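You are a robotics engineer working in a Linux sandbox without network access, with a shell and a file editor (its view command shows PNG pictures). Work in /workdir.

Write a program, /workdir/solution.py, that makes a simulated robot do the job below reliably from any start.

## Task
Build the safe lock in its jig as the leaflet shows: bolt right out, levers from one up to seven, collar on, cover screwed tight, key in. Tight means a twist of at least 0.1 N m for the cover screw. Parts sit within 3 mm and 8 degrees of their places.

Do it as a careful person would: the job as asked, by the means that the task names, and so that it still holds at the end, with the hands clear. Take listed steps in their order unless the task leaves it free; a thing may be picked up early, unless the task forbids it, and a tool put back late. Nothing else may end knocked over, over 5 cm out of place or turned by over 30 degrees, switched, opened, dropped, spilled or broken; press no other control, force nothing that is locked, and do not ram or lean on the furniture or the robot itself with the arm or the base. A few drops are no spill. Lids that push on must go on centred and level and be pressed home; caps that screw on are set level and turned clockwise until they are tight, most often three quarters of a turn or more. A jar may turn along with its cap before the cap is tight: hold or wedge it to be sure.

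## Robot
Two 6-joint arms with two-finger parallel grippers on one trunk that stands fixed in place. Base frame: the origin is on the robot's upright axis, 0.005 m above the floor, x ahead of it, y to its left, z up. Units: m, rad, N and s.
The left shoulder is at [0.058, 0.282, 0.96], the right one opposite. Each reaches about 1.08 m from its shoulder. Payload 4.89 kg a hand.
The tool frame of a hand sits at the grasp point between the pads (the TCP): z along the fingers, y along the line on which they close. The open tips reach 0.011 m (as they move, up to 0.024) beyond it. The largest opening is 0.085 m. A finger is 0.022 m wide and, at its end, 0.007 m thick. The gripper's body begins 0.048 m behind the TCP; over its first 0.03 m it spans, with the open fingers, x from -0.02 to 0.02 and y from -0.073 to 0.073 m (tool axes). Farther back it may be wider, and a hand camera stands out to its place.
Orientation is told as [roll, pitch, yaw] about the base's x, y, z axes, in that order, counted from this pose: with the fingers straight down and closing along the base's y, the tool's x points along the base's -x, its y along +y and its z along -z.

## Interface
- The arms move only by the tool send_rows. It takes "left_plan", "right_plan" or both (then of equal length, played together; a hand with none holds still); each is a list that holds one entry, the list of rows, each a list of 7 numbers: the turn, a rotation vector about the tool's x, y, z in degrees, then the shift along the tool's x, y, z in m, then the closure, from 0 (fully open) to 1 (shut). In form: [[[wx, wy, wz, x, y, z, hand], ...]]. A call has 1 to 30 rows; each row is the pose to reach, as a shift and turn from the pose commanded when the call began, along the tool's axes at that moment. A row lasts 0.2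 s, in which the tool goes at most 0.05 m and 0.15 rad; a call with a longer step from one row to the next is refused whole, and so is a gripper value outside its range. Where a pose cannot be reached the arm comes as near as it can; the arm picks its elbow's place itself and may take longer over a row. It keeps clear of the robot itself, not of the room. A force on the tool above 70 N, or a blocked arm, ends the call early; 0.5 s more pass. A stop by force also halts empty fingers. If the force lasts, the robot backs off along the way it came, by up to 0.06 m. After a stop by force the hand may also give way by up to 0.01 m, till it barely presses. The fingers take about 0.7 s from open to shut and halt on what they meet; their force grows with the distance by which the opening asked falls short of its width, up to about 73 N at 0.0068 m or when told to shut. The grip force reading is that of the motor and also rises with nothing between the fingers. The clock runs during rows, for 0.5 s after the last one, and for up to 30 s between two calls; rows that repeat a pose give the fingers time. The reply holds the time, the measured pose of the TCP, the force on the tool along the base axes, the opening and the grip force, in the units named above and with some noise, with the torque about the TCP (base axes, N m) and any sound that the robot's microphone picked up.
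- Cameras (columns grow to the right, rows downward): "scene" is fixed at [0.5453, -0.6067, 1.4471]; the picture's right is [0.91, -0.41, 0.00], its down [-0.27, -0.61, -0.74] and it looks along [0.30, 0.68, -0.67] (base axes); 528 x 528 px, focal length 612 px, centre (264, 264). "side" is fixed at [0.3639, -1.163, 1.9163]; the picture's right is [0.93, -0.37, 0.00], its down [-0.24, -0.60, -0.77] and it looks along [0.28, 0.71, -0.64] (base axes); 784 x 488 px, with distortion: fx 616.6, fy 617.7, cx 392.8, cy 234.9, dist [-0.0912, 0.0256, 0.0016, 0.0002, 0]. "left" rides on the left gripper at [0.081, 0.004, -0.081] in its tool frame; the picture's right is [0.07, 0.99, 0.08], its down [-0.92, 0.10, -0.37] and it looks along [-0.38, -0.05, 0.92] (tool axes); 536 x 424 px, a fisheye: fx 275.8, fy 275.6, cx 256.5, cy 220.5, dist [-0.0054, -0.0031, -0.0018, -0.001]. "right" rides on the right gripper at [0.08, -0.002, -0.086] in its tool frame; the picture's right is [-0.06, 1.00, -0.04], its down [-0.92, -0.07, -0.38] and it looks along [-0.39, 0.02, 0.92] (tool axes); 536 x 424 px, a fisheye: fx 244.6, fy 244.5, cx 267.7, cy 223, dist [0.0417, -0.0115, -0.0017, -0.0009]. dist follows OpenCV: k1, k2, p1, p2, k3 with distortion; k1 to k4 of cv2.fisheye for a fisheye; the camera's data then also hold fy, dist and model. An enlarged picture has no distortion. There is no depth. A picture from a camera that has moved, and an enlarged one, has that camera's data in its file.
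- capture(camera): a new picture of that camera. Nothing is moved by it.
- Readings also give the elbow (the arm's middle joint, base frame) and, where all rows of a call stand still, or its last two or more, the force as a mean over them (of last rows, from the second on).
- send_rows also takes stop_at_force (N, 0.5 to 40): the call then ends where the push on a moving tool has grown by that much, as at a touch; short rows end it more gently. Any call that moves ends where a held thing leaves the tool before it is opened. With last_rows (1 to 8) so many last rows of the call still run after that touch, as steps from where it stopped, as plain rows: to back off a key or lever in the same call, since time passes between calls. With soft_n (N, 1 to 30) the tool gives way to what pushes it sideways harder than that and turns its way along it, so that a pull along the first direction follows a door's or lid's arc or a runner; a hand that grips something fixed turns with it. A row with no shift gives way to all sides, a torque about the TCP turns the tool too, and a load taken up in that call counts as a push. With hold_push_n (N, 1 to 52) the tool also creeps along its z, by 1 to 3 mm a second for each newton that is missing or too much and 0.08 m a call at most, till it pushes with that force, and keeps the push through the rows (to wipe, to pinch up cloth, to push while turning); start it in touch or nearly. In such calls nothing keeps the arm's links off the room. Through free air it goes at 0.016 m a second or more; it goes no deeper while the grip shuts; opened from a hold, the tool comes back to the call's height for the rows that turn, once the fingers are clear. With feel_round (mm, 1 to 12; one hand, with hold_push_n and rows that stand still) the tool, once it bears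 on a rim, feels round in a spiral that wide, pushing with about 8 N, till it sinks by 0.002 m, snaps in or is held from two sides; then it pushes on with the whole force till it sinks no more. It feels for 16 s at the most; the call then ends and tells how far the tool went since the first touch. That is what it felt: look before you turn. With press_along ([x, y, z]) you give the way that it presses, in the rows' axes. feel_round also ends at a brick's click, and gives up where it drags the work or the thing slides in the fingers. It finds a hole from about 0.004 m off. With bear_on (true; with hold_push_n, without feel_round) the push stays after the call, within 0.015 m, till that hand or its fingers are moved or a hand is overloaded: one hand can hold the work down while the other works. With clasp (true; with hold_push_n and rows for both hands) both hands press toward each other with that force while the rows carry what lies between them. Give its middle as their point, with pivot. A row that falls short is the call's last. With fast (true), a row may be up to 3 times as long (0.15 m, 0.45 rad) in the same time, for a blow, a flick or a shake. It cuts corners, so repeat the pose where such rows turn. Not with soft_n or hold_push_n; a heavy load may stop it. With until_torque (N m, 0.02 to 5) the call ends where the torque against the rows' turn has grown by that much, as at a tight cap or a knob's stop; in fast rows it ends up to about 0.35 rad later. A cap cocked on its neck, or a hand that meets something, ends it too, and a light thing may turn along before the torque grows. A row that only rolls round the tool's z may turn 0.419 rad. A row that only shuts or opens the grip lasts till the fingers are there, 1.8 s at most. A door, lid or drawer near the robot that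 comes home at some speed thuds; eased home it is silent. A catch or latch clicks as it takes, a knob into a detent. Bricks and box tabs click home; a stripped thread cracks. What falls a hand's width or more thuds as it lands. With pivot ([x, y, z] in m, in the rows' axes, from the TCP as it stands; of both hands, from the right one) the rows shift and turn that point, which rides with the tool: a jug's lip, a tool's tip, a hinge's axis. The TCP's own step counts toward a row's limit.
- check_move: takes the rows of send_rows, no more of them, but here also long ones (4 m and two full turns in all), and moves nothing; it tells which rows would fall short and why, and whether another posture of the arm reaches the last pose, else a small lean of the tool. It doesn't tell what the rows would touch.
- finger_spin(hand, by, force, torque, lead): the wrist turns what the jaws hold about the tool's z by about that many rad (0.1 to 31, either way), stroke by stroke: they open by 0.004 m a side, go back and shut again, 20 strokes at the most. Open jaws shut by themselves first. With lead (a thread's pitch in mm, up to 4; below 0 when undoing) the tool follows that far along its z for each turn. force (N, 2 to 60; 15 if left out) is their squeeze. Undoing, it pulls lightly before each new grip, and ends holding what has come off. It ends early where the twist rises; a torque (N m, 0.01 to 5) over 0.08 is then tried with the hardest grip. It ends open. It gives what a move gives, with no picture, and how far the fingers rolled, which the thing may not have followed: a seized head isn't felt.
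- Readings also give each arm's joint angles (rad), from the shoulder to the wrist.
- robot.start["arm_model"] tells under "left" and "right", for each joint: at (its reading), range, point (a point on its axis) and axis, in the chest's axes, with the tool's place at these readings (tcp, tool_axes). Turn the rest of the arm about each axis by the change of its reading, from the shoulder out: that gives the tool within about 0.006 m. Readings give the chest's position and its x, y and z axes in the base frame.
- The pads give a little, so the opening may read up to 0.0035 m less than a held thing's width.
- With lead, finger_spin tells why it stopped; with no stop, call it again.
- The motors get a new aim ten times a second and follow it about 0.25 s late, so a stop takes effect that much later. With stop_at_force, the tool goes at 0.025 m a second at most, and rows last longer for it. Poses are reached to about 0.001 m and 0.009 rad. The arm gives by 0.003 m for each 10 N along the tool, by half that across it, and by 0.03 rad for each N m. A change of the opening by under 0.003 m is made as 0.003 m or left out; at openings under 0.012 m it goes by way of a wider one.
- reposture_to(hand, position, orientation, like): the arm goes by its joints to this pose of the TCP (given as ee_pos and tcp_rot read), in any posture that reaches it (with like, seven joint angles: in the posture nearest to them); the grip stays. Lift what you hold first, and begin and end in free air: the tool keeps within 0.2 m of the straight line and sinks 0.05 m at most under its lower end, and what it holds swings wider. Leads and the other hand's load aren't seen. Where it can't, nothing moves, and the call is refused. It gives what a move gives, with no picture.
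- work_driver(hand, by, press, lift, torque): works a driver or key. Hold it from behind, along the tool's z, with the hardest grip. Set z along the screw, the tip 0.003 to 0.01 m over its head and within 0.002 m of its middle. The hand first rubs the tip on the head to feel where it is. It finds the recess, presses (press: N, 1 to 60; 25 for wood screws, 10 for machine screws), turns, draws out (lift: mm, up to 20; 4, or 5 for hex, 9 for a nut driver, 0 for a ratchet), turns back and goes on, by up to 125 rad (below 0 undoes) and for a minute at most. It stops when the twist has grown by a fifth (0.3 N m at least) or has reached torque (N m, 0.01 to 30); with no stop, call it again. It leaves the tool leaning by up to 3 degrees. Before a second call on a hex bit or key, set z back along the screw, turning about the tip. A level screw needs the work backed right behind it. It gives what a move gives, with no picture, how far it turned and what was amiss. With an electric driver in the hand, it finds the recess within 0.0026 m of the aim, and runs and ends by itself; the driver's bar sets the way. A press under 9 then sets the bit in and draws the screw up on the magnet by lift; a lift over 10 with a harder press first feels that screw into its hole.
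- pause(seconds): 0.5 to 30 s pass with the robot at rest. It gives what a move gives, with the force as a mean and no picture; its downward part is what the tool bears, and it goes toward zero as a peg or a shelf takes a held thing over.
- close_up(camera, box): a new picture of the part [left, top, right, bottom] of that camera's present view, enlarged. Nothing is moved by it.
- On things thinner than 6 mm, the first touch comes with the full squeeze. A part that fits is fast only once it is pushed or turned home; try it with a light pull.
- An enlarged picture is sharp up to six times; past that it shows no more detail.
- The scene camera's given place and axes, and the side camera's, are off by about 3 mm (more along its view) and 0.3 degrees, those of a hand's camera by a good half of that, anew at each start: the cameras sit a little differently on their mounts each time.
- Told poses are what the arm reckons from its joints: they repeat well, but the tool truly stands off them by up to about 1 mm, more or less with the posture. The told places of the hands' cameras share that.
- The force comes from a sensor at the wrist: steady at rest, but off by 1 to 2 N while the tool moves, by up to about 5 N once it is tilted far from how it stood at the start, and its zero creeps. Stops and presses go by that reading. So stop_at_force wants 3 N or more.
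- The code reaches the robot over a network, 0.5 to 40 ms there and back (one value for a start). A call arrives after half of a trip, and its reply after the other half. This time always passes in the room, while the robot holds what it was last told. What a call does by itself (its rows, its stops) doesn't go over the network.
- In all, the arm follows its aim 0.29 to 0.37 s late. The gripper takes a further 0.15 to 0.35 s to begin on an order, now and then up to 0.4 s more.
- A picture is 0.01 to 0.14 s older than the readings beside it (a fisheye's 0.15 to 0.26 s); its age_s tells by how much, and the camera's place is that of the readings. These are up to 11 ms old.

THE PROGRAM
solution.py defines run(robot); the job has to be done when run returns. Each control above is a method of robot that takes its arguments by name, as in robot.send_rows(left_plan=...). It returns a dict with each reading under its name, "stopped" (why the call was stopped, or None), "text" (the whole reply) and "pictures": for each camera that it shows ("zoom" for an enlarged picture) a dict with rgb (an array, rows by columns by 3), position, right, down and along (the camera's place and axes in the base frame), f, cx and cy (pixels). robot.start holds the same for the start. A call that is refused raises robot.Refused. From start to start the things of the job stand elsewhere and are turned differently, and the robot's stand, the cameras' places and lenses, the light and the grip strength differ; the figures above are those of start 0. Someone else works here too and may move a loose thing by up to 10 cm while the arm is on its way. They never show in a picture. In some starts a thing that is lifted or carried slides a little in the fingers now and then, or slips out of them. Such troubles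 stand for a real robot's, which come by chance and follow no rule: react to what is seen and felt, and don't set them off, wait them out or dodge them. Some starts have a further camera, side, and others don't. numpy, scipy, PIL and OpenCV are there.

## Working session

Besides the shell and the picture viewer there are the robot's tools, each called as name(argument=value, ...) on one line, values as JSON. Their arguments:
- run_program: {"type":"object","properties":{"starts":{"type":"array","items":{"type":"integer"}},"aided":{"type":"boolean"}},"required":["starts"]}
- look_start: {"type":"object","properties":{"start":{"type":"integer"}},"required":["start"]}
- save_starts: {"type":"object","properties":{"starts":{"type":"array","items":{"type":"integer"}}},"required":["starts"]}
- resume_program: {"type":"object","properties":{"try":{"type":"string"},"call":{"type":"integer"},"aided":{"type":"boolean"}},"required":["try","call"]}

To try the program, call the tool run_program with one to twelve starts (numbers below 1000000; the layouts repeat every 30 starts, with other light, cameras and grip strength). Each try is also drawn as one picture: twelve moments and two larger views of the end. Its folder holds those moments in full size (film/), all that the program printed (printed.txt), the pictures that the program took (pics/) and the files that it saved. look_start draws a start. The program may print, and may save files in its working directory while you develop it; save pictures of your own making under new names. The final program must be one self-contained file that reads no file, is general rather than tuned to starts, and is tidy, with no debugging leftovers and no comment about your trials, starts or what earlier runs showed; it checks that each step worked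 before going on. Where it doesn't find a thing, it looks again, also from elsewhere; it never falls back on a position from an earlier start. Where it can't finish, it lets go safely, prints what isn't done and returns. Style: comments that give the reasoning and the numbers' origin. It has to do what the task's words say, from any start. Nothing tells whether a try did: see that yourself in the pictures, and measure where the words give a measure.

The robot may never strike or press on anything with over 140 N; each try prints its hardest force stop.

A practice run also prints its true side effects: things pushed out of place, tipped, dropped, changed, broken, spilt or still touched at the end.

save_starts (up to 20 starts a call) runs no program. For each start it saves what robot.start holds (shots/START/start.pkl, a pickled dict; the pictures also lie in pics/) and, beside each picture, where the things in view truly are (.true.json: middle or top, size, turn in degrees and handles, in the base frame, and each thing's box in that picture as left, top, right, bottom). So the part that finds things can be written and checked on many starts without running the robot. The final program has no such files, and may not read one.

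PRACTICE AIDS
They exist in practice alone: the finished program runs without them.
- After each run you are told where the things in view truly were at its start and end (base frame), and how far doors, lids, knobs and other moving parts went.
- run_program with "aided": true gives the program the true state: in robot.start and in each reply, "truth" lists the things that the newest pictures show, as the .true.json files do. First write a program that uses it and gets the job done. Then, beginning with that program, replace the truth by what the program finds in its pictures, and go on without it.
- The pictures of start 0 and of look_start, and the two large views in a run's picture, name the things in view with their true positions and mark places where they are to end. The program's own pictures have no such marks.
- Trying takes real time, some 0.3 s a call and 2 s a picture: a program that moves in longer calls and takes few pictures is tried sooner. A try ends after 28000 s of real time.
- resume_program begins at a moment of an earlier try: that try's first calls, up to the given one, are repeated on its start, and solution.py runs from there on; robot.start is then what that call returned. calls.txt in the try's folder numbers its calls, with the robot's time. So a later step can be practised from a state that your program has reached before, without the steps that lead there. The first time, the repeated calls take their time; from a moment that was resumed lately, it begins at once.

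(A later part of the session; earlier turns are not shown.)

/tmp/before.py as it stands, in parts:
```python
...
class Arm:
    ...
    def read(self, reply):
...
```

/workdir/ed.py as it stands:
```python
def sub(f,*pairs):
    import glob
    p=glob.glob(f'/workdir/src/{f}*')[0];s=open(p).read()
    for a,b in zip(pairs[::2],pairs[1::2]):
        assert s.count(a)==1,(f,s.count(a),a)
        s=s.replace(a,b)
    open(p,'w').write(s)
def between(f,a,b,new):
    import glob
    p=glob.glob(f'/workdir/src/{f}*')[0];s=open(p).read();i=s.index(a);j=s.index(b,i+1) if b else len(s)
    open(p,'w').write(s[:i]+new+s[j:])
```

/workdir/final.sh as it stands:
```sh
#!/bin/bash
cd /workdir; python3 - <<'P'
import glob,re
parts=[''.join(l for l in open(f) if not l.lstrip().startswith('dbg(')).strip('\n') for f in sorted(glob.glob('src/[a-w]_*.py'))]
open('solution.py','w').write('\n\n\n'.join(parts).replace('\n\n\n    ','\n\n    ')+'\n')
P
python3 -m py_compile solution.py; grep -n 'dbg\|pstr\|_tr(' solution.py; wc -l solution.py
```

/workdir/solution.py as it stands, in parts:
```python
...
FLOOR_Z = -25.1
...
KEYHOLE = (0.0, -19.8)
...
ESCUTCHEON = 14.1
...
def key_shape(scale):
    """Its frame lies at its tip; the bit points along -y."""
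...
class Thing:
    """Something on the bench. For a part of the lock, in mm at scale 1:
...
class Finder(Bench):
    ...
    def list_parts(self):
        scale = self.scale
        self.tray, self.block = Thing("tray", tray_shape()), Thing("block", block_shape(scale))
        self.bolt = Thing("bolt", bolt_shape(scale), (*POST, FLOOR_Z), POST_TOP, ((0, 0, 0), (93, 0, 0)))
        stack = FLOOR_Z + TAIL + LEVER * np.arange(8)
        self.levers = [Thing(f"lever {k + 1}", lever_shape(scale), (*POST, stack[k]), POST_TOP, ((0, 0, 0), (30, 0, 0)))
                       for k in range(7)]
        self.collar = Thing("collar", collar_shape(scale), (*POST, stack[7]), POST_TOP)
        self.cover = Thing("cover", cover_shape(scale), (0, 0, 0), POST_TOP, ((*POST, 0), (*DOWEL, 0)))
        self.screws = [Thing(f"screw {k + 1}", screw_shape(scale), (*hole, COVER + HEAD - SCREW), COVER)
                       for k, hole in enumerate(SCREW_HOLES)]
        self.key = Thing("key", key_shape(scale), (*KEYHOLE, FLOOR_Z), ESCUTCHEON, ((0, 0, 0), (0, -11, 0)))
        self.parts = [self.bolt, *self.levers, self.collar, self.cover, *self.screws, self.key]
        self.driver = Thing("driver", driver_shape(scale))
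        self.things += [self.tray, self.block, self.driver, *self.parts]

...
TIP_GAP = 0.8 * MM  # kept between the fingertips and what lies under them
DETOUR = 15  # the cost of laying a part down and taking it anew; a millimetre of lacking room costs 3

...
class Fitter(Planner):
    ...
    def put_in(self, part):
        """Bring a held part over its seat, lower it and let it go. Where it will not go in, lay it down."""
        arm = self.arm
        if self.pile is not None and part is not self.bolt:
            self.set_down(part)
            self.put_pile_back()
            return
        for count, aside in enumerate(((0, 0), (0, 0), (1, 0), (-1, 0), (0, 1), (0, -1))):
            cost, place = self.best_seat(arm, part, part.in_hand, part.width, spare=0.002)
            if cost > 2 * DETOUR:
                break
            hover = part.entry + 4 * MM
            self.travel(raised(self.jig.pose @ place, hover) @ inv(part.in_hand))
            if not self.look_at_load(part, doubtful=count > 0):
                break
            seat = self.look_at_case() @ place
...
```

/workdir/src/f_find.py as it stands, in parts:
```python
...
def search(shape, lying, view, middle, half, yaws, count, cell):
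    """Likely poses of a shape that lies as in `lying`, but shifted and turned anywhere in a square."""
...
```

View /workdir/runs/049_start170/film.png

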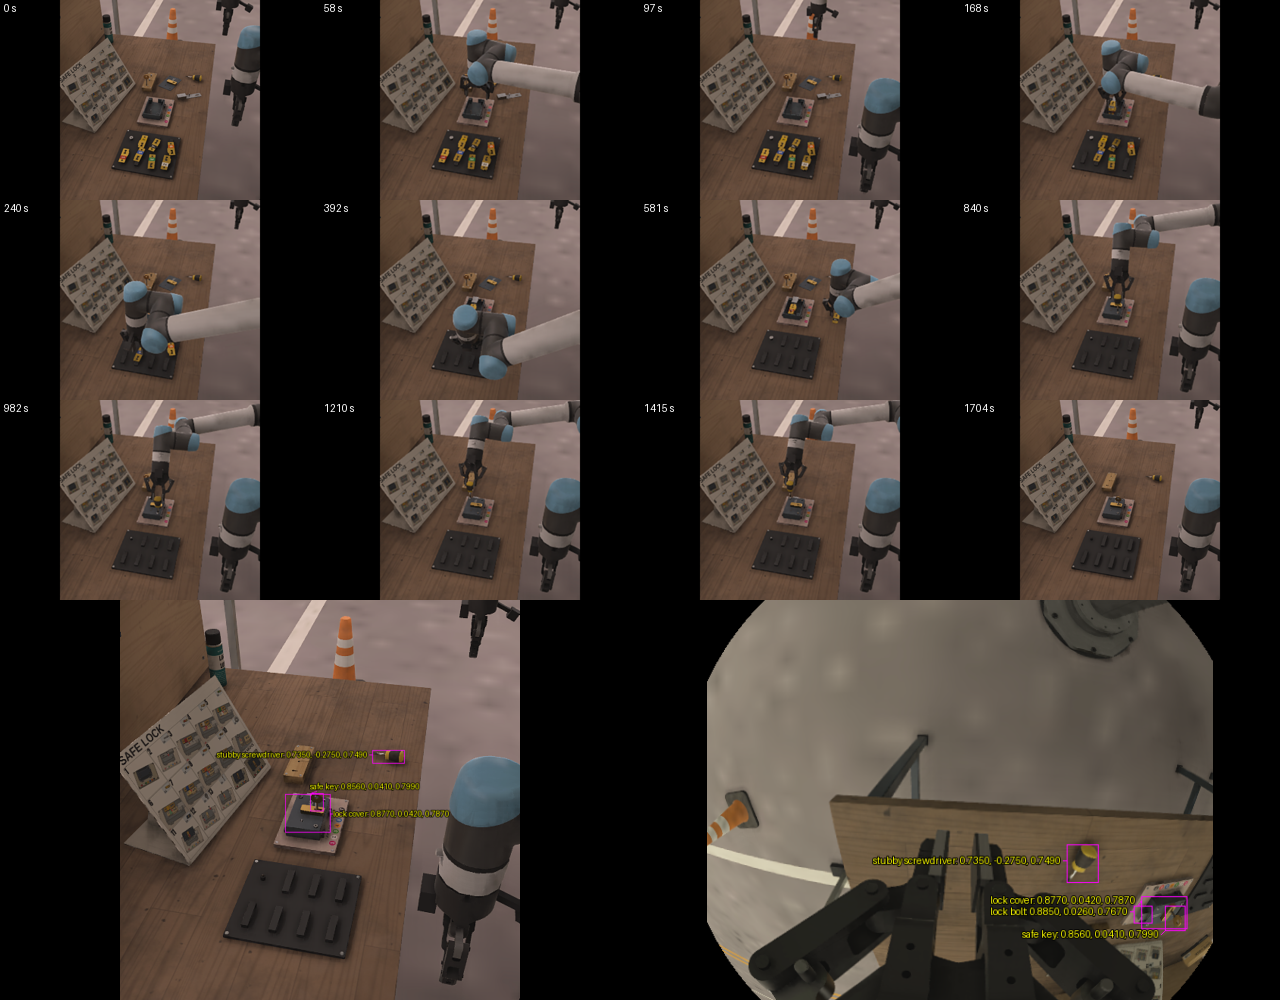

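```bash
cd /workdir && sed -n '/===== key/,$p' runs/049_start174/log.txt | cut -c1-150; echo; sed -n '/===== key/,$p' runs/049_start177/log.txt | grep -v "fit#\|touch z" | cut -c1-150; grep -c "missed seat key" runs/04[2-9]*/log.txt | grep -v ":0"; grep -n -A16 "def key_shape" src/c_parts.py; grep -n "KEYHOLE" src/c_parts.py
```

```text
[652 1196s] ===== key
[652 1196s] grip key right cost 0.8 {'point': array([ 0.  ,  0.  , 65.46]), 'yaw': 1.571, 'width': 0.004, 'pitch': -0.279, 'opening': 0.016, 'cost': 0
[655 1204s]   fit#208 look_closely sup 0.95 (956.0 -118.9 747.1 y-88.9 t1.8) moved 1.2mm 0.8deg
[658 1210s] gripped key width 4.1 of 3.9 37.4 [ 0.15  0.93 -0.91]
[660 1211s]   fit#209 look_at_load sup 0.84 (954.9 -118.7 772.8 y-89.0 t1.9) moved 1.0mm 0.4deg
[660 1211s]   fit#210 slid sup 0.91 (955.0 -118.9 772.2 y-89.6 t0.7) moved 1.7mm 1.7deg
[660 1211s] in hand key [1.01 0.1  0.03] [ 0.25 -0.14 -0.22] w 4.1
[662 1214s]   fit#211 look_at_load sup 0.78 (849.7 49.1 801.9 y-88.6 t0.5) moved 0.8mm 0.5deg
[662 1214s]   fit#212 slid sup 0.81 (848.4 49.1 799.2 y-88.5 t2.3) moved 2.8mm 2.2deg
[662 1214s] in hand key [ 0.76  0.17 -0.06] [-0.23  0.45  0.08] w 4.1
[663 1214s]   fit#213 look_at_case sup 0.82 (871.3 49.6 782.6 y-88.8 t0.1) moved 0.7mm 0.1deg
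[664 1216s] aligned [ 0.02  0.33 -0.05  0.33]
[666 1219s]     touch z 886.20 F 2.5
[666 1219s] lowered to 39.0 of -3.0 [0.34 0.34 1.65]
[666 1219s] NOTE missed seat key 38.95772723916024
[669 1222s]   fit#214 look_at_load sup 0.83 (851.7 48.8 801.5 y-89.7 t2.0) moved 0.5mm 2.3deg
[669 1222s]   fit#215 slid sup 0.81 (851.5 49.0 799.1 y-88.9 t0.7) moved 0.6mm 0.9deg
[669 1222s] in hand key [-0.42 -0.26  0.21] [ 0.65 -2.15  0.47] w 4.1
[670 1222s]   fit#216 look_at_case sup 0.82 (871.4 49.8 782.8 y-88.8 t0.1) moved 0.6mm 0.1deg
[674 1227s] aligned [0.27 0.67 0.32 0.67]
[676 1230s]     touch z 886.00 F 2.7
[676 1230s] lowered to 38.3 of -3.0 [0.27 0.37 1.78]
[676 1230s] NOTE missed seat key 38.32747132590553
[679 1232s]   fit#217 look_at_load sup 0.82 (852.5 49.0 802.2 y-88.6 t4.0) moved 1.1mm 4.0deg
[679 1232s]   fit#218 slid sup 0.80 (851.7 49.0 800.1 y-88.6 t2.6) moved 0.3mm 2.5deg
[679 1232s] in hand key [-1.09 -0.11  0.25] [ 0.14 -3.98 -0.01] w 4.1
[680 1232s]   fit#219 look_at_case sup 0.80 (871.5 49.8 782.6 y-88.8 t0.1) moved 0.9mm 0.1deg
[681 1234s] aligned [ 1.27 -0.07  1.29 -0.07]
[683 1237s]     touch z 886.00 F 2.8
[683 1237s] lowered to 38.6 of -3.0 [1.76 1.01 1.62]
[683 1237s] NOTE missed seat key 38.60031652411355
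[686 1239s]   fit#220 look_at_load sup 0.86 (850.7 48.5 801.6 y-88.8 t0.4) moved 0.2mm 0.5deg
[686 1239s]   fit#221 slid sup 0.84 (851.3 48.5 800.2 y-88.9 t0.8) moved 0.5mm 0.8deg
[686 1239s] in hand key [ 0.11 -0.06  0.12] [-0.04  0.42  0.17] w 4.1
[687 1239s]   fit#222 look_at_case sup 0.81 (871.5 49.7 782.6 y-88.8 t0.1) moved 0.9mm 0.1deg
[689 1242s] aligned [-0.97 -0.1  -0.96 -0.1 ]
[692 1252s]     touch z 849.60 F 2.7
[692 1252s] lowered to 2.0 of -3.0 [-6.7  -0.53  1.52]
[695 1256s]   fit#223 check_seat sup 0.82 (851.6 50.2 756.3 y-88.1 t0.4) moved 1.3mm 0.9deg
[695 1256s] SEATED? key [-1.01  0.54 -0.51] [-0.31  0.32  0.73]
[697 1261s] END scale 1.0308158679840451

[617 1107s] ===== key
[617 1107s] grip key right cost 0.0 {'point': array([ 0.  ,  0.  , 64.88]), 'yaw': 1.571, 'width': 0.004, 'opening': 0.016}
[622 1120s] gripped key width 4.1 of 3.9 92.8 [ 0.3  -0.2  -0.02]
[624 1121s] in hand key [-1.6   0.07 -0.03] [ 0.03 -0.74  0.11] w 4.1
[626 1125s] in hand key [ 0.12 -0.13 -0.  ] [-0.05 -0.38  0.22] w 4.1
[629 1127s] aligned [ 0.04 -0.04  0.09 -0.04]
[631 1130s] lowered to 39.3 of -3.0 [0.63 0.63 2.28]
[631 1130s] NOTE missed seat key 39.254637942767175
[634 1133s] in hand key [-0.01  0.18 -0.37] [ 0.01 -0.09 -0.08] w 4.1
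[639 1138s] aligned [-0.19 -0.72 -0.12 -0.72]
[642 1148s] lowered to 0.9 of -3.0 [0.46 0.8  2.39]
[645 1152s] SEATED? key [-0.12 -0.58 -0.  ] [ 0.08 -0.96  0.24]
[647 1157s] END scale 1.0216937191222275
runs/042_start121/log.txt:3
runs/044_start165/log.txt:1
runs/049_start174/log.txt:3
runs/049_start177/log.txt:1
122:def key_shape(scale):
123-    """Its frame lies at its tip; the bit points along -y."""
124-    shape = Shape(scale, 0.8, 0.2).prism(circle(0, 0, 6.75), 0.8, 61.8)
125-    shape.prism(oblong(-1.5, 1.5, -11.6, -3), 1.1, 20)
126-    shape.prism(circle(0, 73.3, 28), -2, 2, "top foot", ACROSS_X)
127-    for face in (-2, 2):
128-        shape.side = (face, 0, 0)
129-        shape.loop(circle(0, 77.1, 10.7), face, ACROSS_X)
130-    return shape
131-
132-
133-def driver_shape(scale):
134-    """The stubby screwdriver. Its frame lies at its tip; its handle is oval, and lies with x up or down."""
135-    tip, flutes, black, *handle = [(z, circle(0, 0, 1) * size) for z, *size in DRIVER]
136-    shape = Shape(scale, 0.8, 0.25).cone(*tip, *flutes).cone(*flutes, *black).loop(black[1], black[0])
137-    shape.prism(black[1], black[0], handle[0][0], "")  # the bright shank mirrors the room: its outline misleads
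138-    shape.spacing = 1.5
13:KEYHOLE = (0.0, -19.8)
105:    shape.loop(np.r_[np.roll(circle(*KEYHOLE, 8), 4, axis=0)[:25], [(-2.8, -33.8), (2.8, -33.8)]], ESCUTCHEON - 0.3)
```

```bash
cd /workdir && cat > ks.py <<'P'
import glob,re,numpy as np
vec=lambda s:[float(x) for x in s.split()]
ok=[];
for f in sorted(glob.glob('runs/0[34]*/log.txt')):
    T=open(f).read()
    if '===== key' not in T:continue
    T=T[T.index('===== key'):];o=[];pitch=re.search(r"'pitch': (\S+),",T.split('\n')[1]);yaw=re.search(r"'yaw': (\S+),",T.split('\n')[1])
    for m in re.finditer(r'aligned \[(.*?)\].*?lowered to (\S+) of \S+ \[(.*?)\]',T,re.S):
        a=vec(m[1]);F=vec(m[3]);o.append('(%.1f %.1f)%s'%(a[0],a[1],'X' if float(m[2])>5 else ' F(%.1f %.1f)'%(-F[1],F[0])))
    s=re.search(r'SEATED\? key \[(.*?)\]',T)
    if s:ok.append(vec(s[1]))
    print(f[5:-8],yaw and yaw[1][:4],pitch and pitch[1],*o,'seen',s and s[1])
print(np.mean(ok,0),np.std(ok,0))
P
python3 ks.py
```

```text
034_start64 1.57 None seen None
034_start66 1.57 None seen None
034_start67 1.57 None seen None
034_start72 1.57 None (0.0 -0.2) F(-0.7 -5.1) seen  0.12 -0.28  0.29
035_start103 1.57 -0.14 (-0.3 0.1)X (0.2 -0.3) F(0.7 -0.5) seen -0.1  -0.64  0.46
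035_start104 1.57 None (-0.3 -0.1) F(0.1 -3.2) seen -0.32 -0.57  0.39
035_start105 1.57 None (-0.2 -0.3) F(0.2 -0.7) seen  0.12 -0.05  0.55
035_start106 1.57 None (-0.3 0.2) F(0.4 0.5) seen -0.01  0.13 -0.17
035_start107 1.57 None (-0.3 0.1) F(-1.0 -3.1) seen -0.13 -0.68  0.32
035_start108 1.57 -0.14 (-0.1 -0.3) F(2.1 -0.4) seen -1.21 -0.16 -0.02
035_start109 1.57 None (0.2 0.1) F(0.2 -0.2) seen  0.6  -0.46 -0.28
035_start93 1.57 -0.14 (0.1 -0.3) F(1.3 -0.2) seen  0.42 -0.5   0.43
035_start95 1.57 -0.14 (0.3 -0.0) F(-0.4 -0.3) seen 1.51 0.09 0.18
035_start98 1.57 None seen None
035_start99 1.57 None (-0.1 -0.1) F(-0.1 -0.2) seen  0.   -0.04  0.43
036_start91 1.57 None (0.3 0.3) F(0.5 -0.2) seen 0.15 0.35 0.16
037_start98 None None (-0.0 -0.1) F(0.3 1.4) seen 0.49 0.4  0.49
038_start66 None None (-0.8 -0.4) F(-0.2 1.0) seen -0.61 -0.11  0.08
039_start64 None None (0.1 0.0) F(-0.1 -2.8) seen -0.39  0.29 -0.26
040_start67 None None seen None
041_start67 None None (0.2 -0.1) F(1.0 -0.9) seen 0.41 0.06 0.03
042_start120 1.57 None (0.3 0.3) F(0.1 -0.4) seen  0.4  -0.49  0.01
042_start121 1.57 None (1.4 -0.9)X (1.4 -0.1)X (2.3 -0.5)X (0.7 -0.3) F(-1.2 0.1) seen  0.17 -0.55 -0.11
042_start122 1.57 -0.279 seen None
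042_start123 1.57 -0.14 (-0.3 -0.0) F(1.0 0.5) seen -1.75 -0.79  0.32
042_start126 1.57 -0.14 (-0.1 0.1) F(-0.9 1.5) seen  0.06 -0.39 -0.09
042_start127 1.57 None (-0.4 -0.1) F(-0.8 -0.4) seen -0.72 -0.42  0.34
042_start130 1.57 None (-0.2 0.2) F(0.2 -0.6) seen  0.24 -0.7  -0.18
042_start137 1.57 None (-0.1 0.3) F(-0.9 -0.7) seen -0.63 -0.05  0.16
044_start151 1.57 None (-0.1 0.1) F(-0.0 -0.1) seen -0.52 -0.63 -0.02
044_start152 1.57 -0.279 (0.1 0.2) F(0.7 0.5) seen -0.05  0.1  -0.28
044_start154 1.57 None (-0.1 0.2) F(0.1 -0.1) seen -0.07  0.03  0.2 
044_start155 1.57 -0.14 (0.3 0.0) F(0.2 0.7) seen 0.64 0.01 0.37
044_start157 1.57 None (-0.3 0.1) F(0.4 -0.5) seen -0.59 -0.52 -0.37
044_start160 1.57 None (0.1 -0.3) F(0.3 -0.8) seen -0.33 -0.06 -0.17
044_start161 1.57 -0.14 (-0.0 0.0) F(1.6 -0.1) seen  0.25 -0.54  0.23
044_start162 1.57 None (0.0 -0.0) F(-0.2 -0.3) seen  0.08 -0.39 -0.02
044_start163 1.57 -0.14 (0.2 0.7) F(-0.9 -0.5) seen -0.09 -0.22  0.37
044_start165 1.57 None (-0.3 -0.1)X (-0.1 0.1) F(1.1 -0.7) seen 0.03 0.09 0.03
044_start167 1.57 None (0.1 0.1) F(0.4 0.0) seen -0.36 -0.35  0.02
044_start168 1.57 -0.14 (0.3 0.1) F(1.2 -0.2) seen -0.35 -0.86 -0.81
045_start121 1.57 None (-0.2 0.0) F(-0.0 0.8) seen  0.12  0.04 -0.42
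046_start131 1.57 -0.14 (0.2 -0.1) F(1.9 -0.1) seen -0.16  0.07  0.47
049_start170 1.57 -0.279 (-0.3 -0.0) F(0.7 1.1) seen -1.1  -0.01 -0.84
049_start171 1.57 -0.14 (0.0 0.3) F(0.3 0.0) seen  0.72 -0.25 -0.35
049_start172 1.57 -0.14 (0.1 -0.1) F(-0.1 -1.2) seen -1.59 -0.39 -0.24
049_start173 1.57 None (-0.1 0.1) F(-0.8 0.3) seen  0.19  0.42 -0.38
049_start174 1.57 -0.279 (0.0 0.3)X (0.3 0.7)X (1.3 -0.1)X (-1.0 -0.1) F(0.5 -6.7) seen -1.01  0.54 -0.51
049_start175 1.57 None (0.1 -0.0) F(0.7 0.7) seen -0.63 -0.54  0.26
049_start176 1.57 -0.14 (0.1 0.1) F(0.5 0.5) seen  0.32 -0.79 -1.04
049_start177 1.57 None (0.0 -0.0)X (-0.2 -0.7) F(-0.8 0.5) seen -0.12 -0.58 -0.  
049_start178 1.57 -0.14 (0.0 -0.3) F(-1.2 0.7) seen  0.46 -0.3   0.25
049_start179 1.57 -0.14 (-0.0 -0.2) F(-0.2 -0.9) seen  0.36 -0.55  0.18
049_start189 1.57 None (0.1 -0.2) F(0.8 -0.8) seen 0.11 0.01 0.51
[-0.10145833 -0.23395833  0.02020833] [0.59198814 0.35096142 0.36630753]
```

```bash
cd /workdir && for n in 173 178; do echo == $n; grep -h "stroke" runs/049_start$n/log.txt | grep -B9 "stroke free" | cut -c1-120; done
```

```text
== 173
[437 796s] stroke end [ 0.43 -0.57  9.31] [-0.4  2.5  5.3] T-0.24 yaw -6
[442 806s] stroke in [-0.29  0.14  9.02] [-0.33  4.    1.24] 100 held [-1.81 -0.5   5.52]
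[443 810s] stroke end [ 0.17 -0.47  8.93] [-0.4  1.5  7.9] T-0.14 yaw -6
[451 823s] stroke in [-0.17 -0.21  9.15] [-0.12  3.87  1.19] 100 held [-1.62 -0.53  5.4 ]
[453 827s] stroke eased -0.34
[454 829s] stroke wring -0.30 [0.24 4.88 1.55] w 34.1 yaw 39
[455 831s] stroke wring 0.16 [0.21 3.32 2.39] w 34.1 yaw 35
[456 832s] stroke eased -0.37
[456 832s] stroke end [ 0.08 -0.1   9.11] [-1.27  4.7   2.28] T-0.30 yaw 37
[458 834s] stroke free -0.38 [ 0.35  4.72 -1.42] []
--
[603 1125s] stroke end [ 0.39 -0.67  8.45] [0.3 1.8 5.2] T-0.11 yaw -13
[610 1138s] stroke in [-0.08  0.5   7.9 ] [0.29 6.52 1.42] 100 held [-0.56 -0.61  6.76]
[611 1142s] stroke end [ 0.98 -0.64  7.76] [-1.9  2.1  6.1] T-0.16 yaw -13
[617 1153s] stroke in [0.02 0.36 8.79] [0.73 4.76 1.87] 100 held [-0.99 -0.66  7.08]
[619 1158s] stroke eased -0.28
[620 1160s] stroke wring -0.21 [-0.28  1.93  4.09] w 33.3 yaw -8
[621 1162s] stroke wring 0.12 [-0.5   0.54  3.12] w 33.3 yaw -12
[622 1163s] stroke eased -0.19
[622 1163s] stroke end [ 0.44 -0.55  7.72] [-0.38  1.72  4.27] T-0.17 yaw -10
[624 1165s] stroke free -0.28 [-0.62  2.93  0.41] []
== 178
[495 950s] stroke in [-0.85  0.22  9.92] [0.14 3.71 1.01] 100 held [-0.68  0.11  2.72]
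[496 953s] stroke end [0.24 0.03 8.87] [1.4 5.2 2.3] T-0.44 yaw -6
[502 965s] stroke in [-0.32  0.63  8.76] [1.16 3.06 1.03] 100 held [-0.67 -0.28  3.04]
[503 968s] stroke end [0.14 0.01 8.4 ] [0.  3.7 4.5] T-0.45 yaw -6
[508 978s] stroke in [-1.14  0.37  8.73] [0.54 3.51 1.02] 100 held [-0.56  0.14  2.89]
[510 984s] stroke eased -0.51
[511 985s] stroke wring -0.02 [1.34 3.43 2.36] w 34.0 yaw -6
[512 987s] stroke eased -0.51
[512 987s] stroke end [-0.11  0.29  8.46] [1.49 4.33 2.39] T-0.46 yaw -4
[514 989s] stroke free -0.53 [ 1.79  4.53 -0.73] []
--
[697 1350s] stroke end [ 0.49 -0.72  8.4 ] [2.  4.4 5.2] T-0.40 yaw -12
[702 1360s] stroke in [ 0.31 -0.17  9.37] [2.89 2.88 1.44] 100 held [ 0.19 -0.24  0.69]
[703 1363s] stroke end [ 0.31 -0.36  8.38] [1.  3.  5.5] T-0.13 yaw -11
[711 1377s] stroke in [0.08 0.07 8.67] [2.35 2.76 1.57] 100 held [ 0.29 -0.08  0.8 ]
[713 1380s] stroke eased -0.12
[714 1382s] stroke wring 0.17 [3.32 3.65 0.82] w 32.0 yaw 68
[715 1384s] stroke wring 0.42 [3.89 3.93 1.76] w 32.0 yaw 64
[716 1385s] stroke eased 0.12
[716 1385s] stroke end [0.42 0.12 8.08] [2.99 4.23 1.49] T0.11 yaw 66
[718 1387s] stroke free 0.11 [ 3.59  4.14 -1.92] []
```

```bash
cd /workdir && python3 - <<'P'
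from ed import *
sub('h_',"""        self.key = Thing("key", key_shape(scale), (*KEYHOLE, FLOOR_Z), ESCUTCHEON, ((0, 0, 0), (0, -11, 0)))
""","""        stem = KEYHOLE[0], KEYHOLE[1] - 0.3  # the middle of its play, which the slot for the bit widens
        self.key = Thing("key", key_shape(scale), (*stem, FLOOR_Z), ESCUTCHEON, ((0, 0, 0), (0, -11, 0)))
""")
sub('i_',"""enumerate(((0, 0), (0, 0), (1, 0), (-1, 0), (0, 1), (0, -1))):""","""enumerate(AIMS):""",
"""DETOUR = 15""","""# Where a part is tried, in mm from its seat. The holes leave about 0.6 mm of play, and the measuring errs by as much.
AIMS = ((0, 0), (0, 0), (1, 0), (-1, 0), (0, -1), (0, 1), (0.8, -0.8), (-0.8, -0.8), (-0.8, 0.8), (0.8, 0.8))
DETOUR = 15""")
P
./final.sh; awk 'length>120' solution.py; grep -n -B3 -A2 "the whole job" solution.py; cp solution.py old/final_050.py; rm -rf old/src_050; cp -r src old/src_050
```

```text
2170 solution.py
2125-        if not self.persist(self.driver, functools.partial(self.stroke, screw), lambda: screw.tight, 70):
2126-            raise Trouble(f"{screw.name} would not come tight")
2127-
2128:    # -- the whole job
2129-
2130-    def build(self):
```

run_program(starts=[210,212,214,216,218,224,226,229,230,234,237,238])

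```text
start 210: the program ran to its end; ended at 1086 s after 528 calls; force stops 0; side effects: none; picture: runs/050_start210/film.png
truly, at the start (base frame, m): red marked lever middle [0.839, 0.174, 0.755], turned -79.0 degrees; white marked lever middle [0.797, 0.279, 0.755], turned 90.0 degrees; green marked lever middle [0.792, 0.175, 0.755], turned -96.0 degrees; yellow marked lever middle [0.849, 0.266, 0.755], turned -88.0 degrees; blue marked lever middle [0.727, 0.183, 0.755], turned 84.0 degrees; orange marked lever middle [0.905, 0.256, 0.755], turned -82.0 degrees; black marked lever middle [0.74, 0.256, 0.755], turned -88.0 degrees; lever collar middle [0.897, 0.17, 0.755], turned -93.0 degrees; lock bolt middle [0.623, -0.166, 0.747], turned -91.0 degrees; lock cover middle [0.761, -0.227, 0.743], turned -150.0 degrees; safe key middle [0.902, -0.196, 0.786], turned -93.0 degrees; cover screw middle [0.896, -0.24, 0.764], turned -93.0 degrees; cover screw middle [0.894, -0.285, 0.764], turned -93.0 degrees; stubby screwdriver middle [0.83, -0.376, 0.752], turned -51.0 degrees
truly, at the end (base frame, m): red marked lever middle [0.841, -0.012, 0.755], turned -92.0 degrees; white marked lever middle [0.839, -0.012, 0.758], turned -92.0 degrees; green marked lever middle [0.842, -0.013, 0.76], turned -93.0 degrees; yellow marked lever middle [0.84, -0.012, 0.763], turned -93.0 degrees; blue marked lever middle [0.841, -0.011, 0.765], turned -93.0 degrees; orange marked lever middle [0.839, -0.012, 0.768], turned -93.0 degrees; black marked lever middle [0.84, -0.012, 0.77], turned -93.0 degrees; lever collar middle [0.842, 0.014, 0.773], turned -24.0 degrees; lock bolt middle [0.84, -0.039, 0.763], turned -93.0 degrees; lock cover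 middle [0.833, -0.021, 0.784], turned -93.0 degrees; safe key middle [0.814, -0.02, 0.796], turned -92.0 degrees; cover screw middle [0.806, 0.03, 0.775], turned -18.0 degrees; cover screw middle [0.861, -0.073, 0.775], turned 145.0 degrees; stubby screwdriver middle [0.826, -0.378, 0.749], turned -58.0 degrees
The lock is built.

start 212: the program ran to its end; ended at 1121 s after 619 calls; force stops 0; side effects: none; picture: runs/050_start212/film.png
truly, at the start (base frame, m): red marked lever middle [0.774, 0.35, 0.751], turned -98.0 degrees; white marked lever middle [0.819, 0.433, 0.751], turned -85.0 degrees; green marked lever middle [0.765, 0.424, 0.751], turned -91.0 degrees; yellow marked lever middle [0.715, 0.416, 0.751], turned -80.0 degrees; blue marked lever middle [0.878, 0.438, 0.751], turned -86.0 degrees; orange marked lever middle [0.823, 0.334, 0.751], turned -82.0 degrees; black marked lever middle [0.718, 0.324, 0.751], turned -85.0 degrees; lever collar middle [0.886, 0.338, 0.752], turned -85.0 degrees; lock bolt middle [0.725, -0.045, 0.744], turned -68.0 degrees; lock cover middle [0.847, -0.086, 0.739], turned 96.0 degrees; safe key middle [0.941, -0.026, 0.782], turned -85.0 degrees; cover screw middle [0.941, -0.069, 0.76], turned -85.0 degrees; cover screw middle [0.944, -0.112, 0.76], turned -85.0 degrees; stubby screwdriver middle [0.831, -0.254, 0.748], turned -9.0 degrees
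truly, at the end (base frame, m): red marked lever middle [0.854, 0.149, 0.752], turned -84.0 degrees; white marked lever middle [0.852, 0.149, 0.754], turned -85.0 degrees; green marked lever middle [0.855, 0.15, 0.756], turned -85.0 degrees; yellow marked lever middle [0.853, 0.149, 0.759], turned -85.0 degrees; blue marked lever middle [0.854, 0.149, 0.761], turned -85.0 degrees; orange marked lever middle [0.852, 0.149, 0.763], turned -85.0 degrees; black marked lever middle [0.854, 0.149, 0.766], turned -85.0 degrees; lever collar middle [0.853, 0.175, 0.769], turned 129.0 degrees; lock bolt middle [0.857, 0.124, 0.759], turned -85.0 degrees; lock cover middle [0.849, 0.139, 0.78], turned -85.0 degrees; safe key middle [0.828, 0.137, 0.791], turned -85.0 degrees; cover screw middle [0.815, 0.185, 0.771], turned 63.0 degrees; cover screw middle [0.882, 0.094, 0.771], turned 95.0 degrees; stubby screwdriver middle [0.83, -0.258, 0.748], turned -11.0 degrees
The lock is built.

start 214: the program ran to its end; ended at 1605 s after 708 calls; force stops 0; side effects: none; picture: runs/050_start214/film.png
truly, at the start (base frame, m): red marked lever middle [0.911, 0.206, 0.767], turned -94.0 degrees; white marked lever middle [0.792, 0.204, 0.767], turned -104.0 degrees; green marked lever middle [0.738, 0.125, 0.767], turned 88.0 degrees; yellow marked lever middle [0.794, 0.13, 0.767], turned 80.0 degrees; blue marked lever middle [0.747, 0.201, 0.767], turned 89.0 degrees; orange marked lever middle [0.852, 0.214, 0.767], turned -94.0 degrees; black marked lever middle [0.845, 0.127, 0.767], turned 95.0 degrees; lever collar middle [0.904, 0.11, 0.768], turned -94.0 degrees; lock bolt middle [0.615, -0.221, 0.759], turned 88.0 degrees; lock cover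 middle [0.751, -0.273, 0.755], turned 53.0 degrees; safe key middle [0.903, -0.258, 0.797], turned -94.0 degrees; cover screw middle [0.895, -0.301, 0.775], turned -94.0 degrees; cover screw middle [0.892, -0.344, 0.775], turned -94.0 degrees; stubby screwdriver middle [0.903, -0.424, 0.763], turned -10.0 degrees
truly, at the end (base frame, m): red marked lever middle [0.843, -0.071, 0.767], turned -94.0 degrees; white marked lever middle [0.841, -0.072, 0.769], turned -94.0 degrees; green marked lever middle [0.844, -0.072, 0.772], turned -94.0 degrees; yellow marked lever middle [0.842, -0.072, 0.774], turned -94.0 degrees; blue marked lever middle [0.843, -0.072, 0.776], turned -94.0 degrees; orange marked lever middle [0.842, -0.071, 0.779], turned -94.0 degrees; black marked lever middle [0.843, -0.072, 0.781], turned -94.0 degrees; lever collar middle [0.845, -0.047, 0.784], turned -162.0 degrees; lock bolt middle [0.842, -0.098, 0.775], turned -93.0 degrees; lock cover middle [0.836, -0.081, 0.795], turned -94.0 degrees; safe key middle [0.815, -0.079, 0.807], turned -95.0 degrees; cover screw middle [0.81, -0.031, 0.786], turned 96.0 degrees; cover screw middle [0.862, -0.131, 0.786], turned 50.0 degrees; stubby screwdriver middle [0.903, -0.426, 0.763], turned -25.0 degrees
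The lock is built.

start 216: the program ran to its end; ended at 1298 s after 713 calls; force stops 0; side effects: none; picture: runs/050_start216/film.png
truly, at the start (base frame, m): red marked lever middle [0.804, 0.176, 0.763], turned -81.0 degrees; white marked lever middle [0.857, 0.273, 0.763], turned -85.0 degrees; green marked lever middle [0.857, 0.198, 0.763], turned -77.0 degrees; yellow marked lever middle [0.746, 0.266, 0.763], turned -94.0 degrees; blue marked lever middle [0.757, 0.192, 0.763], turned -100.0 degrees; orange marked lever middle [0.81, 0.268, 0.763], turned -81.0 degrees; black marked lever middle [0.916, 0.259, 0.763], turned -93.0 degrees; lever collar middle [0.92, 0.176, 0.764], turned -91.0 degrees; lock bolt middle [0.71, -0.218, 0.756], turned 66.0 degrees; lock cover middle [0.833, -0.246, 0.751], turned -65.0 degrees; safe key middle [0.941, -0.189, 0.795], turned -91.0 degrees; stubby screwdriver middle [0.8, -0.433, 0.76], turned 70.0 degrees
truly, at the end (base frame, m): red marked lever middle [0.871, -0.008, 0.764], turned -90.0 degrees; white marked lever middle [0.869, -0.008, 0.766], turned -91.0 degrees; green marked lever middle [0.872, -0.008, 0.769], turned -91.0 degrees; yellow marked lever middle [0.87, -0.008, 0.771], turned -91.0 degrees; blue marked lever middle [0.872, -0.008, 0.774], turned -90.0 degrees; orange marked lever middle [0.87, -0.009, 0.776], turned -91.0 degrees; black marked lever middle [0.871, -0.008, 0.779], turned -91.0 degrees; lever collar middle [0.872, 0.017, 0.782], turned 112.0 degrees; lock bolt middle [0.872, -0.035, 0.772], turned -91.0 degrees; lock cover middle [0.864, -0.018, 0.793], turned -91.0 degrees; safe key middle [0.844, -0.018, 0.805], turned -90.0 degrees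; cover screw middle [0.835, 0.032, 0.784], turned 54.0 degrees; cover screw middle [0.894, -0.068, 0.784], turned 31.0 degrees; stubby screwdriver middle [0.804, -0.435, 0.76], turned 68.0 degrees
The lock is built.

start 218: the program ran to its end; ended at 1170 s after 549 calls; force stops 0; side effects: none; picture: runs/050_start218/film.png
truly, at the start (base frame, m): red marked lever middle [0.763, 0.144, 0.754], turned 77.0 degrees; white marked lever middle [0.879, 0.216, 0.754], turned -107.0 degrees; green marked lever middle [0.932, 0.21, 0.754], turned -100.0 degrees; yellow marked lever middle [0.768, 0.215, 0.754], turned -100.0 degrees; blue marked lever middle [0.81, 0.135, 0.754], turned -90.0 degrees; orange marked lever middle [0.878, 0.141, 0.754], turned 80.0 degrees; black marked lever middle [0.818, 0.214, 0.754], turned -104.0 degrees; lever collar middle [0.927, 0.116, 0.755], turned -96.0 degrees; lock bolt middle [0.624, -0.331, 0.747], turned 71.0 degrees; lock cover middle [0.74, -0.295, 0.743], turned 1.0 degrees; safe key middle [0.914, -0.251, 0.785], turned -96.0 degrees; cover screw middle [0.904, -0.294, 0.764], turned -96.0 degrees; cover screw middle [0.9, -0.338, 0.764], turned -96.0 degrees
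truly, at the end (base frame, m): red marked lever middle [0.86, -0.063, 0.755], turned -96.0 degrees; white marked lever middle [0.859, -0.063, 0.757], turned -96.0 degrees; green marked lever middle [0.861, -0.063, 0.76], turned -96.0 degrees; yellow marked lever middle [0.859, -0.063, 0.762], turned -96.0 degrees; blue marked lever middle [0.86, -0.064, 0.764], turned -96.0 degrees; orange marked lever middle [0.859, -0.063, 0.767], turned -96.0 degrees; black marked lever middle [0.86, -0.063, 0.769], turned -96.0 degrees; lever collar middle [0.864, -0.038, 0.773], turned -145.0 degrees; lock bolt middle [0.858, -0.088, 0.763], turned -96.0 degrees; lock cover middle [0.852, -0.072, 0.784], turned -96.0 degrees; safe key middle [0.831, -0.07, 0.795], turned -97.0 degrees; cover screw middle [0.877, -0.124, 0.774], turned 97.0 degrees; cover screw middle [0.828, -0.021, 0.774], turned 127.0 degrees; stubby screwdriver middle [0.894, -0.444, 0.748], turned -30.0 degrees
The lock is built.

start 224: the program ran to its end; ended at 1538 s after 690 calls; force stops 0; side effects: none; picture: runs/050_start224/film.png
truly, at the start (base frame, m): red marked lever middle [0.905, 0.23, 0.757], turned 84.0 degrees; white marked lever middle [0.853, 0.24, 0.757], turned -91.0 degrees; green marked lever middle [0.728, 0.158, 0.757], turned -91.0 degrees; yellow marked lever middle [0.739, 0.264, 0.757], turned -97.0 degrees; blue marked lever middle [0.84, 0.14, 0.757], turned -99.0 degrees; orange marked lever middle [0.794, 0.258, 0.757], turned -97.0 degrees; black marked lever middle [0.782, 0.185, 0.757], turned 92.0 degrees; lever collar middle [0.896, 0.145, 0.758], turned -97.0 degrees; lock bolt middle [0.676, -0.282, 0.749], turned 153.0 degrees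; lock cover middle [0.67, -0.133, 0.745], turned 98.0 degrees; safe key middle [0.878, -0.223, 0.786], turned -97.0 degrees; cover screw middle [0.869, -0.265, 0.765], turned -97.0 degrees; cover screw middle [0.865, -0.307, 0.765], turned -97.0 degrees; stubby screwdriver middle [0.837, -0.407, 0.753], turned 45.0 degrees
truly, at the end (base frame, m): red marked lever middle [0.826, -0.034, 0.757], turned -97.0 degrees; white marked lever middle [0.825, -0.033, 0.759], turned -97.0 degrees; green marked lever middle [0.828, -0.034, 0.761], turned -97.0 degrees; yellow marked lever middle [0.827, -0.034, 0.764], turned -96.0 degrees; blue marked lever middle [0.828, -0.034, 0.766], turned -96.0 degrees; orange marked lever middle [0.825, -0.034, 0.768], turned -96.0 degrees; black marked lever middle [0.826, -0.034, 0.771], turned -96.0 degrees; lever collar middle [0.83, -0.01, 0.774], turned -164.0 degrees; lock bolt middle [0.825, -0.059, 0.764], turned -97.0 degrees; lock cover middle [0.819, -0.043, 0.784], turned -97.0 degrees; safe key middle [0.801, -0.041, 0.796], turned -97.0 degrees; cover screw middle [0.797, 0.007, 0.775], turned -107.0 degrees; cover screw middle [0.843, -0.092, 0.775], turned 25.0 degrees; stubby screwdriver middle [0.84, -0.41, 0.753], turned 41.0 degrees
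The lock is built.

start 226: the program ran to its end; ended at 976 s after 470 calls; force stops 0; side effects: none; picture: runs/050_start226/film.png
truly, at the start (base frame, m): red marked lever middle [0.817, 0.238, 0.762], turned -87.0 degrees; white marked lever middle [0.87, 0.229, 0.762], turned -82.0 degrees; green marked lever middle [0.757, 0.253, 0.762], turned 85.0 degrees; yellow marked lever middle [0.753, 0.151, 0.762], turned -91.0 degrees; blue marked lever middle [0.808, 0.161, 0.762], turned -100.0 degrees; orange marked lever middle [0.859, 0.149, 0.762], turned 87.0 degrees; black marked lever middle [0.919, 0.224, 0.762], turned -103.0 degrees; lever collar middle [0.918, 0.139, 0.763], turned -95.0 degrees; lock bolt middle [0.651, -0.33, 0.755], turned -3.0 degrees; lock cover middle [0.713, -0.213, 0.75], turned -70.0 degrees; safe key middle [0.911, -0.228, 0.794], turned -95.0 degrees; cover screw middle [0.904, -0.272, 0.771], turned -95.0 degrees; cover screw middle [0.9, -0.316, 0.771], turned -95.0 degrees; stubby screwdriver middle [0.75, -0.434, 0.759], turned 25.0 degrees
truly, at the end (base frame, m): red marked lever middle [0.855, -0.041, 0.763], turned -95.0 degrees; white marked lever middle [0.854, -0.042, 0.765], turned -95.0 degrees; green marked lever middle [0.856, -0.042, 0.767], turned -95.0 degrees; yellow marked lever middle [0.854, -0.042, 0.77], turned -95.0 degrees; blue marked lever middle [0.856, -0.042, 0.772], turned -95.0 degrees; orange marked lever middle [0.854, -0.042, 0.775], turned -95.0 degrees; black marked lever middle [0.855, -0.042, 0.777], turned -95.0 degrees; lever collar middle [0.858, -0.016, 0.781], turned -146.0 degrees; lock bolt middle [0.854, -0.069, 0.771], turned -95.0 degrees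; lock cover middle [0.847, -0.052, 0.792], turned -95.0 degrees; safe key middle [0.825, -0.05, 0.804], turned -95.0 degrees; cover screw middle [0.874, -0.103, 0.782], turned -69.0 degrees; stubby screwdriver middle [0.752, -0.437, 0.759], turned 21.0 degrees
The lock is built.

start 229: the program ran to its end; ended at 1036 s after 503 calls; force stops 0; side effects: none; picture: runs/050_start229/film.png
truly, at the start (base frame, m): red marked lever middle [0.759, 0.15, 0.76], turned -96.0 degrees; white marked lever middle [0.817, 0.214, 0.76], turned -82.0 degrees; green marked lever middle [0.809, 0.138, 0.76], turned -86.0 degrees; yellow marked lever middle [0.704, 0.235, 0.76], turned -91.0 degrees; blue marked lever middle [0.871, 0.228, 0.76], turned -96.0 degrees; orange marked lever middle [0.758, 0.233, 0.76], turned -87.0 degrees; black marked lever middle [0.706, 0.132, 0.76], turned -89.0 degrees; lever collar middle [0.872, 0.133, 0.761], turned -91.0 degrees; lock bolt middle [0.659, -0.197, 0.753], turned -98.0 degrees; lock cover middle [0.764, -0.277, 0.748], turned 123.0 degrees; safe key middle [0.893, -0.234, 0.791], turned -91.0 degrees; cover screw middle [0.887, -0.278, 0.769], turned -91.0 degrees; cover screw middle [0.887, -0.322, 0.769], turned -91.0 degrees; stubby screwdriver middle [0.83, -0.442, 0.757], turned -32.0 degrees
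truly, at the end (base frame, m): red marked lever middle [0.821, -0.052, 0.76], turned -90.0 degrees; white marked lever middle [0.82, -0.052, 0.763], turned -90.0 degrees; green marked lever middle [0.823, -0.052, 0.765], turned -91.0 degrees; yellow marked lever middle [0.821, -0.052, 0.768], turned -91.0 degrees; blue marked lever middle [0.823, -0.052, 0.77], turned -90.0 degrees; orange marked lever middle [0.821, -0.052, 0.772], turned -90.0 degrees; black marked lever middle [0.822, -0.051, 0.775], turned -91.0 degrees; lever collar middle [0.824, -0.026, 0.778], turned 117.0 degrees; lock bolt middle [0.823, -0.078, 0.768], turned -91.0 degrees; lock cover middle [0.815, -0.061, 0.789], turned -91.0 degrees; safe key middle [0.796, -0.061, 0.801], turned -91.0 degrees; cover screw middle [0.845, -0.111, 0.78], turned -112.0 degrees; stubby screwdriver middle [0.83, -0.442, 0.757], turned -32.0 degrees
The lock is built.

start 230: the program ran to its end; ended at 1259 s after 649 calls; force stops 0; side effects: none; picture: runs/050_start230/film.png
truly, at the start (base frame, m): red marked lever middle [0.921, 0.335, 0.759], turned -88.0 degrees; white marked lever middle [0.752, 0.328, 0.759], turned -89.0 degrees; green marked lever middle [0.808, 0.337, 0.759], turned 100.0 degrees; yellow marked lever middle [0.872, 0.246, 0.759], turned 90.0 degrees; blue marked lever middle [0.865, 0.316, 0.759], turned 85.0 degrees; orange marked lever middle [0.75, 0.256, 0.759], turned 108.0 degrees; black marked lever middle [0.818, 0.253, 0.759], turned -102.0 degrees; lever collar middle [0.924, 0.238, 0.76], turned -88.0 degrees; lock bolt middle [0.735, -0.117, 0.752], turned 29.0 degrees; lock cover middle [0.854, -0.209, 0.747], turned -109.0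 degrees; safe key middle [0.963, -0.128, 0.789], turned -88.0 degrees; stubby screwdriver middle [0.736, -0.276, 0.756], turned -8.0 degrees
truly, at the end (base frame, m): red marked lever middle [0.883, 0.051, 0.759], turned -87.0 degrees; white marked lever middle [0.882, 0.052, 0.761], turned -87.0 degrees; green marked lever middle [0.884, 0.051, 0.764], turned -88.0 degrees; yellow marked lever middle [0.883, 0.052, 0.766], turned -88.0 degrees; blue marked lever middle [0.884, 0.052, 0.768], turned -88.0 degrees; orange marked lever middle [0.882, 0.051, 0.771], turned -88.0 degrees; black marked lever middle [0.883, 0.051, 0.773], turned -87.0 degrees; lever collar middle [0.883, 0.076, 0.776], turned 124.0 degrees; lock bolt middle [0.885, 0.026, 0.767], turned -88.0 degrees; lock cover middle [0.876, 0.042, 0.787], turned -88.0 degrees; safe key middle [0.857, 0.04, 0.798], turned -89.0 degrees; cover screw middle [0.846, 0.088, 0.778], turned 84.0 degrees; cover screw middle [0.908, -0.005, 0.778], turned 152.0 degrees; stubby screwdriver middle [0.735, -0.28, 0.756], turned -11.0 degrees
The lock is built.

start 234: the program ran to its end; ended at 1449 s after 719 calls; force stops 0; side effects: none; picture: runs/050_start234/film.png
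truly, at the start (base frame, m): red marked lever middle [0.8, 0.264, 0.761], turned -85.0 degrees; white marked lever middle [0.917, 0.328, 0.761], turned 83.0 degrees; green marked lever middle [0.758, 0.253, 0.761], turned 88.0 degrees; yellow marked lever middle [0.749, 0.343, 0.761], turned -89.0 degrees; blue marked lever middle [0.857, 0.337, 0.761], turned 84.0 degrees; orange marked lever middle [0.867, 0.255, 0.761], turned 91.0 degrees; black marked lever middle [0.804, 0.344, 0.761], turned -89.0 degrees; lever collar middle [0.921, 0.246, 0.762], turned -89.0 degrees; lock bolt middle [0.694, -0.264, 0.754], turned 59.0 degrees; lock cover middle [0.87, -0.144, 0.749], turned -95.0 degrees; safe key middle [0.954, -0.118, 0.793], turned -89.0 degrees; cover screw middle [0.95, -0.163, 0.771], turned -89.0 degrees; cover screw middle [0.951, -0.208, 0.771], turned -89.0 degrees; stubby screwdriver middle [0.822, -0.299, 0.758], turned 21.0 degrees
truly, at the end (base frame, m): red marked lever middle [0.877, 0.061, 0.762], turned -89.0 degrees; white marked lever middle [0.876, 0.061, 0.764], turned -89.0 degrees; green marked lever middle [0.878, 0.061, 0.767], turned -89.0 degrees; yellow marked lever middle [0.877, 0.061, 0.769], turned -89.0 degrees; blue marked lever middle [0.878, 0.061, 0.772], turned -89.0 degrees; orange marked lever middle [0.877, 0.06, 0.774], turned -87.0 degrees; black marked lever middle [0.878, 0.06, 0.777], turned -87.0 degrees; lever collar middle [0.878, 0.086, 0.78], turned 99.0 degrees; lock bolt middle [0.879, 0.034, 0.77], turned -89.0 degrees; lock cover middle [0.871, 0.05, 0.791], turned -89.0 degrees; safe key middle [0.849, 0.05, 0.803], turned -89.0 degrees; cover screw middle [0.84, 0.099, 0.782], turned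 75.0 degrees; cover screw middle [0.902, 0.001, 0.782], turned -164.0 degrees; stubby screwdriver middle [0.817, -0.299, 0.758], turned 24.0 degrees
The lock is built.

start 237: the program ran to its end; ended at 1099 s after 572 calls; force stops 0; side effects: none; picture: runs/050_start237/film.png
truly, at the start (base frame, m): red marked lever middle [0.719, 0.31, 0.763], turned 77.0 degrees; white marked lever middle [0.831, 0.329, 0.763], turned -87.0 degrees; green marked lever middle [0.782, 0.229, 0.763], turned 78.0 degrees; yellow marked lever middle [0.826, 0.213, 0.763], turned -103.0 degrees; blue marked lever middle [0.894, 0.3, 0.763], turned -90.0 degrees; orange marked lever middle [0.779, 0.319, 0.763], turned -93.0 degrees; black marked lever middle [0.726, 0.222, 0.763], turned -85.0 degrees; lever collar middle [0.889, 0.214, 0.764], turned -93.0 degrees; lock bolt middle [0.655, -0.145, 0.756], turned 54.0 degrees; lock cover middle [0.767, -0.204, 0.751], turned -102.0 degrees; safe key middle [0.899, -0.153, 0.795], turned -93.0 degrees; cover screw middle [0.892, -0.197, 0.772], turned -93.0 degrees; cover screw middle [0.89, -0.241, 0.772], turned -93.0 degrees; stubby screwdriver middle [0.63, -0.337, 0.76], turned -42.0 degrees
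truly, at the end (base frame, m): red marked lever middle [0.833, 0.031, 0.764], turned -92.0 degrees; white marked lever middle [0.831, 0.032, 0.766], turned -93.0 degrees; green marked lever middle [0.835, 0.031, 0.769], turned -92.0 degrees; yellow marked lever middle [0.833, 0.032, 0.771], turned -93.0 degrees; blue marked lever middle [0.834, 0.031, 0.773], turned -93.0 degrees; orange marked lever middle [0.832, 0.031, 0.776], turned -93.0 degrees; black marked lever middle [0.834, 0.032, 0.778], turned -92.0 degrees; lever collar middle [0.836, 0.057, 0.782], turned -35.0 degrees; lock bolt middle [0.834, 0.004, 0.772], turned -92.0 degrees; lock cover middle [0.826, 0.021, 0.793], turned -92.0 degrees; safe key middle [0.806, 0.022, 0.804], turned -92.0 degrees; cover screw middle [0.799, 0.072, 0.783], turned 109.0 degrees; cover screw middle [0.854, -0.029, 0.783], turned 44.0 degrees; stubby screwdriver middle [0.632, -0.336, 0.76], turned -53.0 degrees
The lock is built.

start 238: the program ran to its end; ended at 1395 s after 725 calls; force stops 0; side effects: none; picture: runs/050_start238/film.png
truly, at the start (base frame, m): red marked lever middle [0.839, 0.281, 0.749], turned 96.0 degrees; white marked lever middle [0.74, 0.156, 0.749], turned 101.0 degrees; green marked lever middle [0.775, 0.258, 0.749], turned -92.0 degrees; yellow marked lever middle [0.723, 0.257, 0.749], turned -87.0 degrees; blue marked lever middle [0.792, 0.157, 0.749], turned -87.0 degrees; orange marked lever middle [0.84, 0.195, 0.749], turned -84.0 degrees; black marked lever middle [0.89, 0.268, 0.749], turned -84.0 degrees; lever collar middle [0.902, 0.182, 0.75], turned -84.0 degrees; lock bolt middle [0.735, -0.314, 0.742], turned 98.0 degrees; lock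 cover middle [0.837, -0.269, 0.737], turned -67.0 degrees; safe key middle [0.963, -0.181, 0.779], turned -84.0 degrees; cover screw middle [0.964, -0.224, 0.758], turned -84.0 degrees; cover screw middle [0.968, -0.267, 0.758], turned -84.0 degrees; stubby screwdriver middle [0.902, -0.395, 0.746], turned -12.0 degrees
truly, at the end (base frame, m): red marked lever middle [0.873, -0.007, 0.749], turned -84.0 degrees; white marked lever middle [0.871, -0.008, 0.752], turned -84.0 degrees; green marked lever middle [0.874, -0.008, 0.754], turned -84.0 degrees; yellow marked lever middle [0.871, -0.008, 0.756], turned -84.0 degrees; blue marked lever middle [0.873, -0.008, 0.759], turned -84.0 degrees; orange marked lever middle [0.872, -0.008, 0.761], turned -85.0 degrees; black marked lever middle [0.873, -0.008, 0.763], turned -85.0 degrees; lever collar middle [0.872, 0.017, 0.767], turned 134.0 degrees; lock bolt middle [0.877, -0.033, 0.757], turned -84.0 degrees; lock cover middle [0.867, -0.018, 0.777], turned -84.0 degrees; safe key middle [0.848, -0.02, 0.789], turned -84.0 degrees; cover screw middle [0.834, 0.027, 0.768], turned 169.0 degrees; cover screw middle [0.901, -0.062, 0.768], turned 177.0 degrees; stubby screwdriver middle [0.899, -0.397, 0.743], turned -19.0 degrees
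The lock is built.
```

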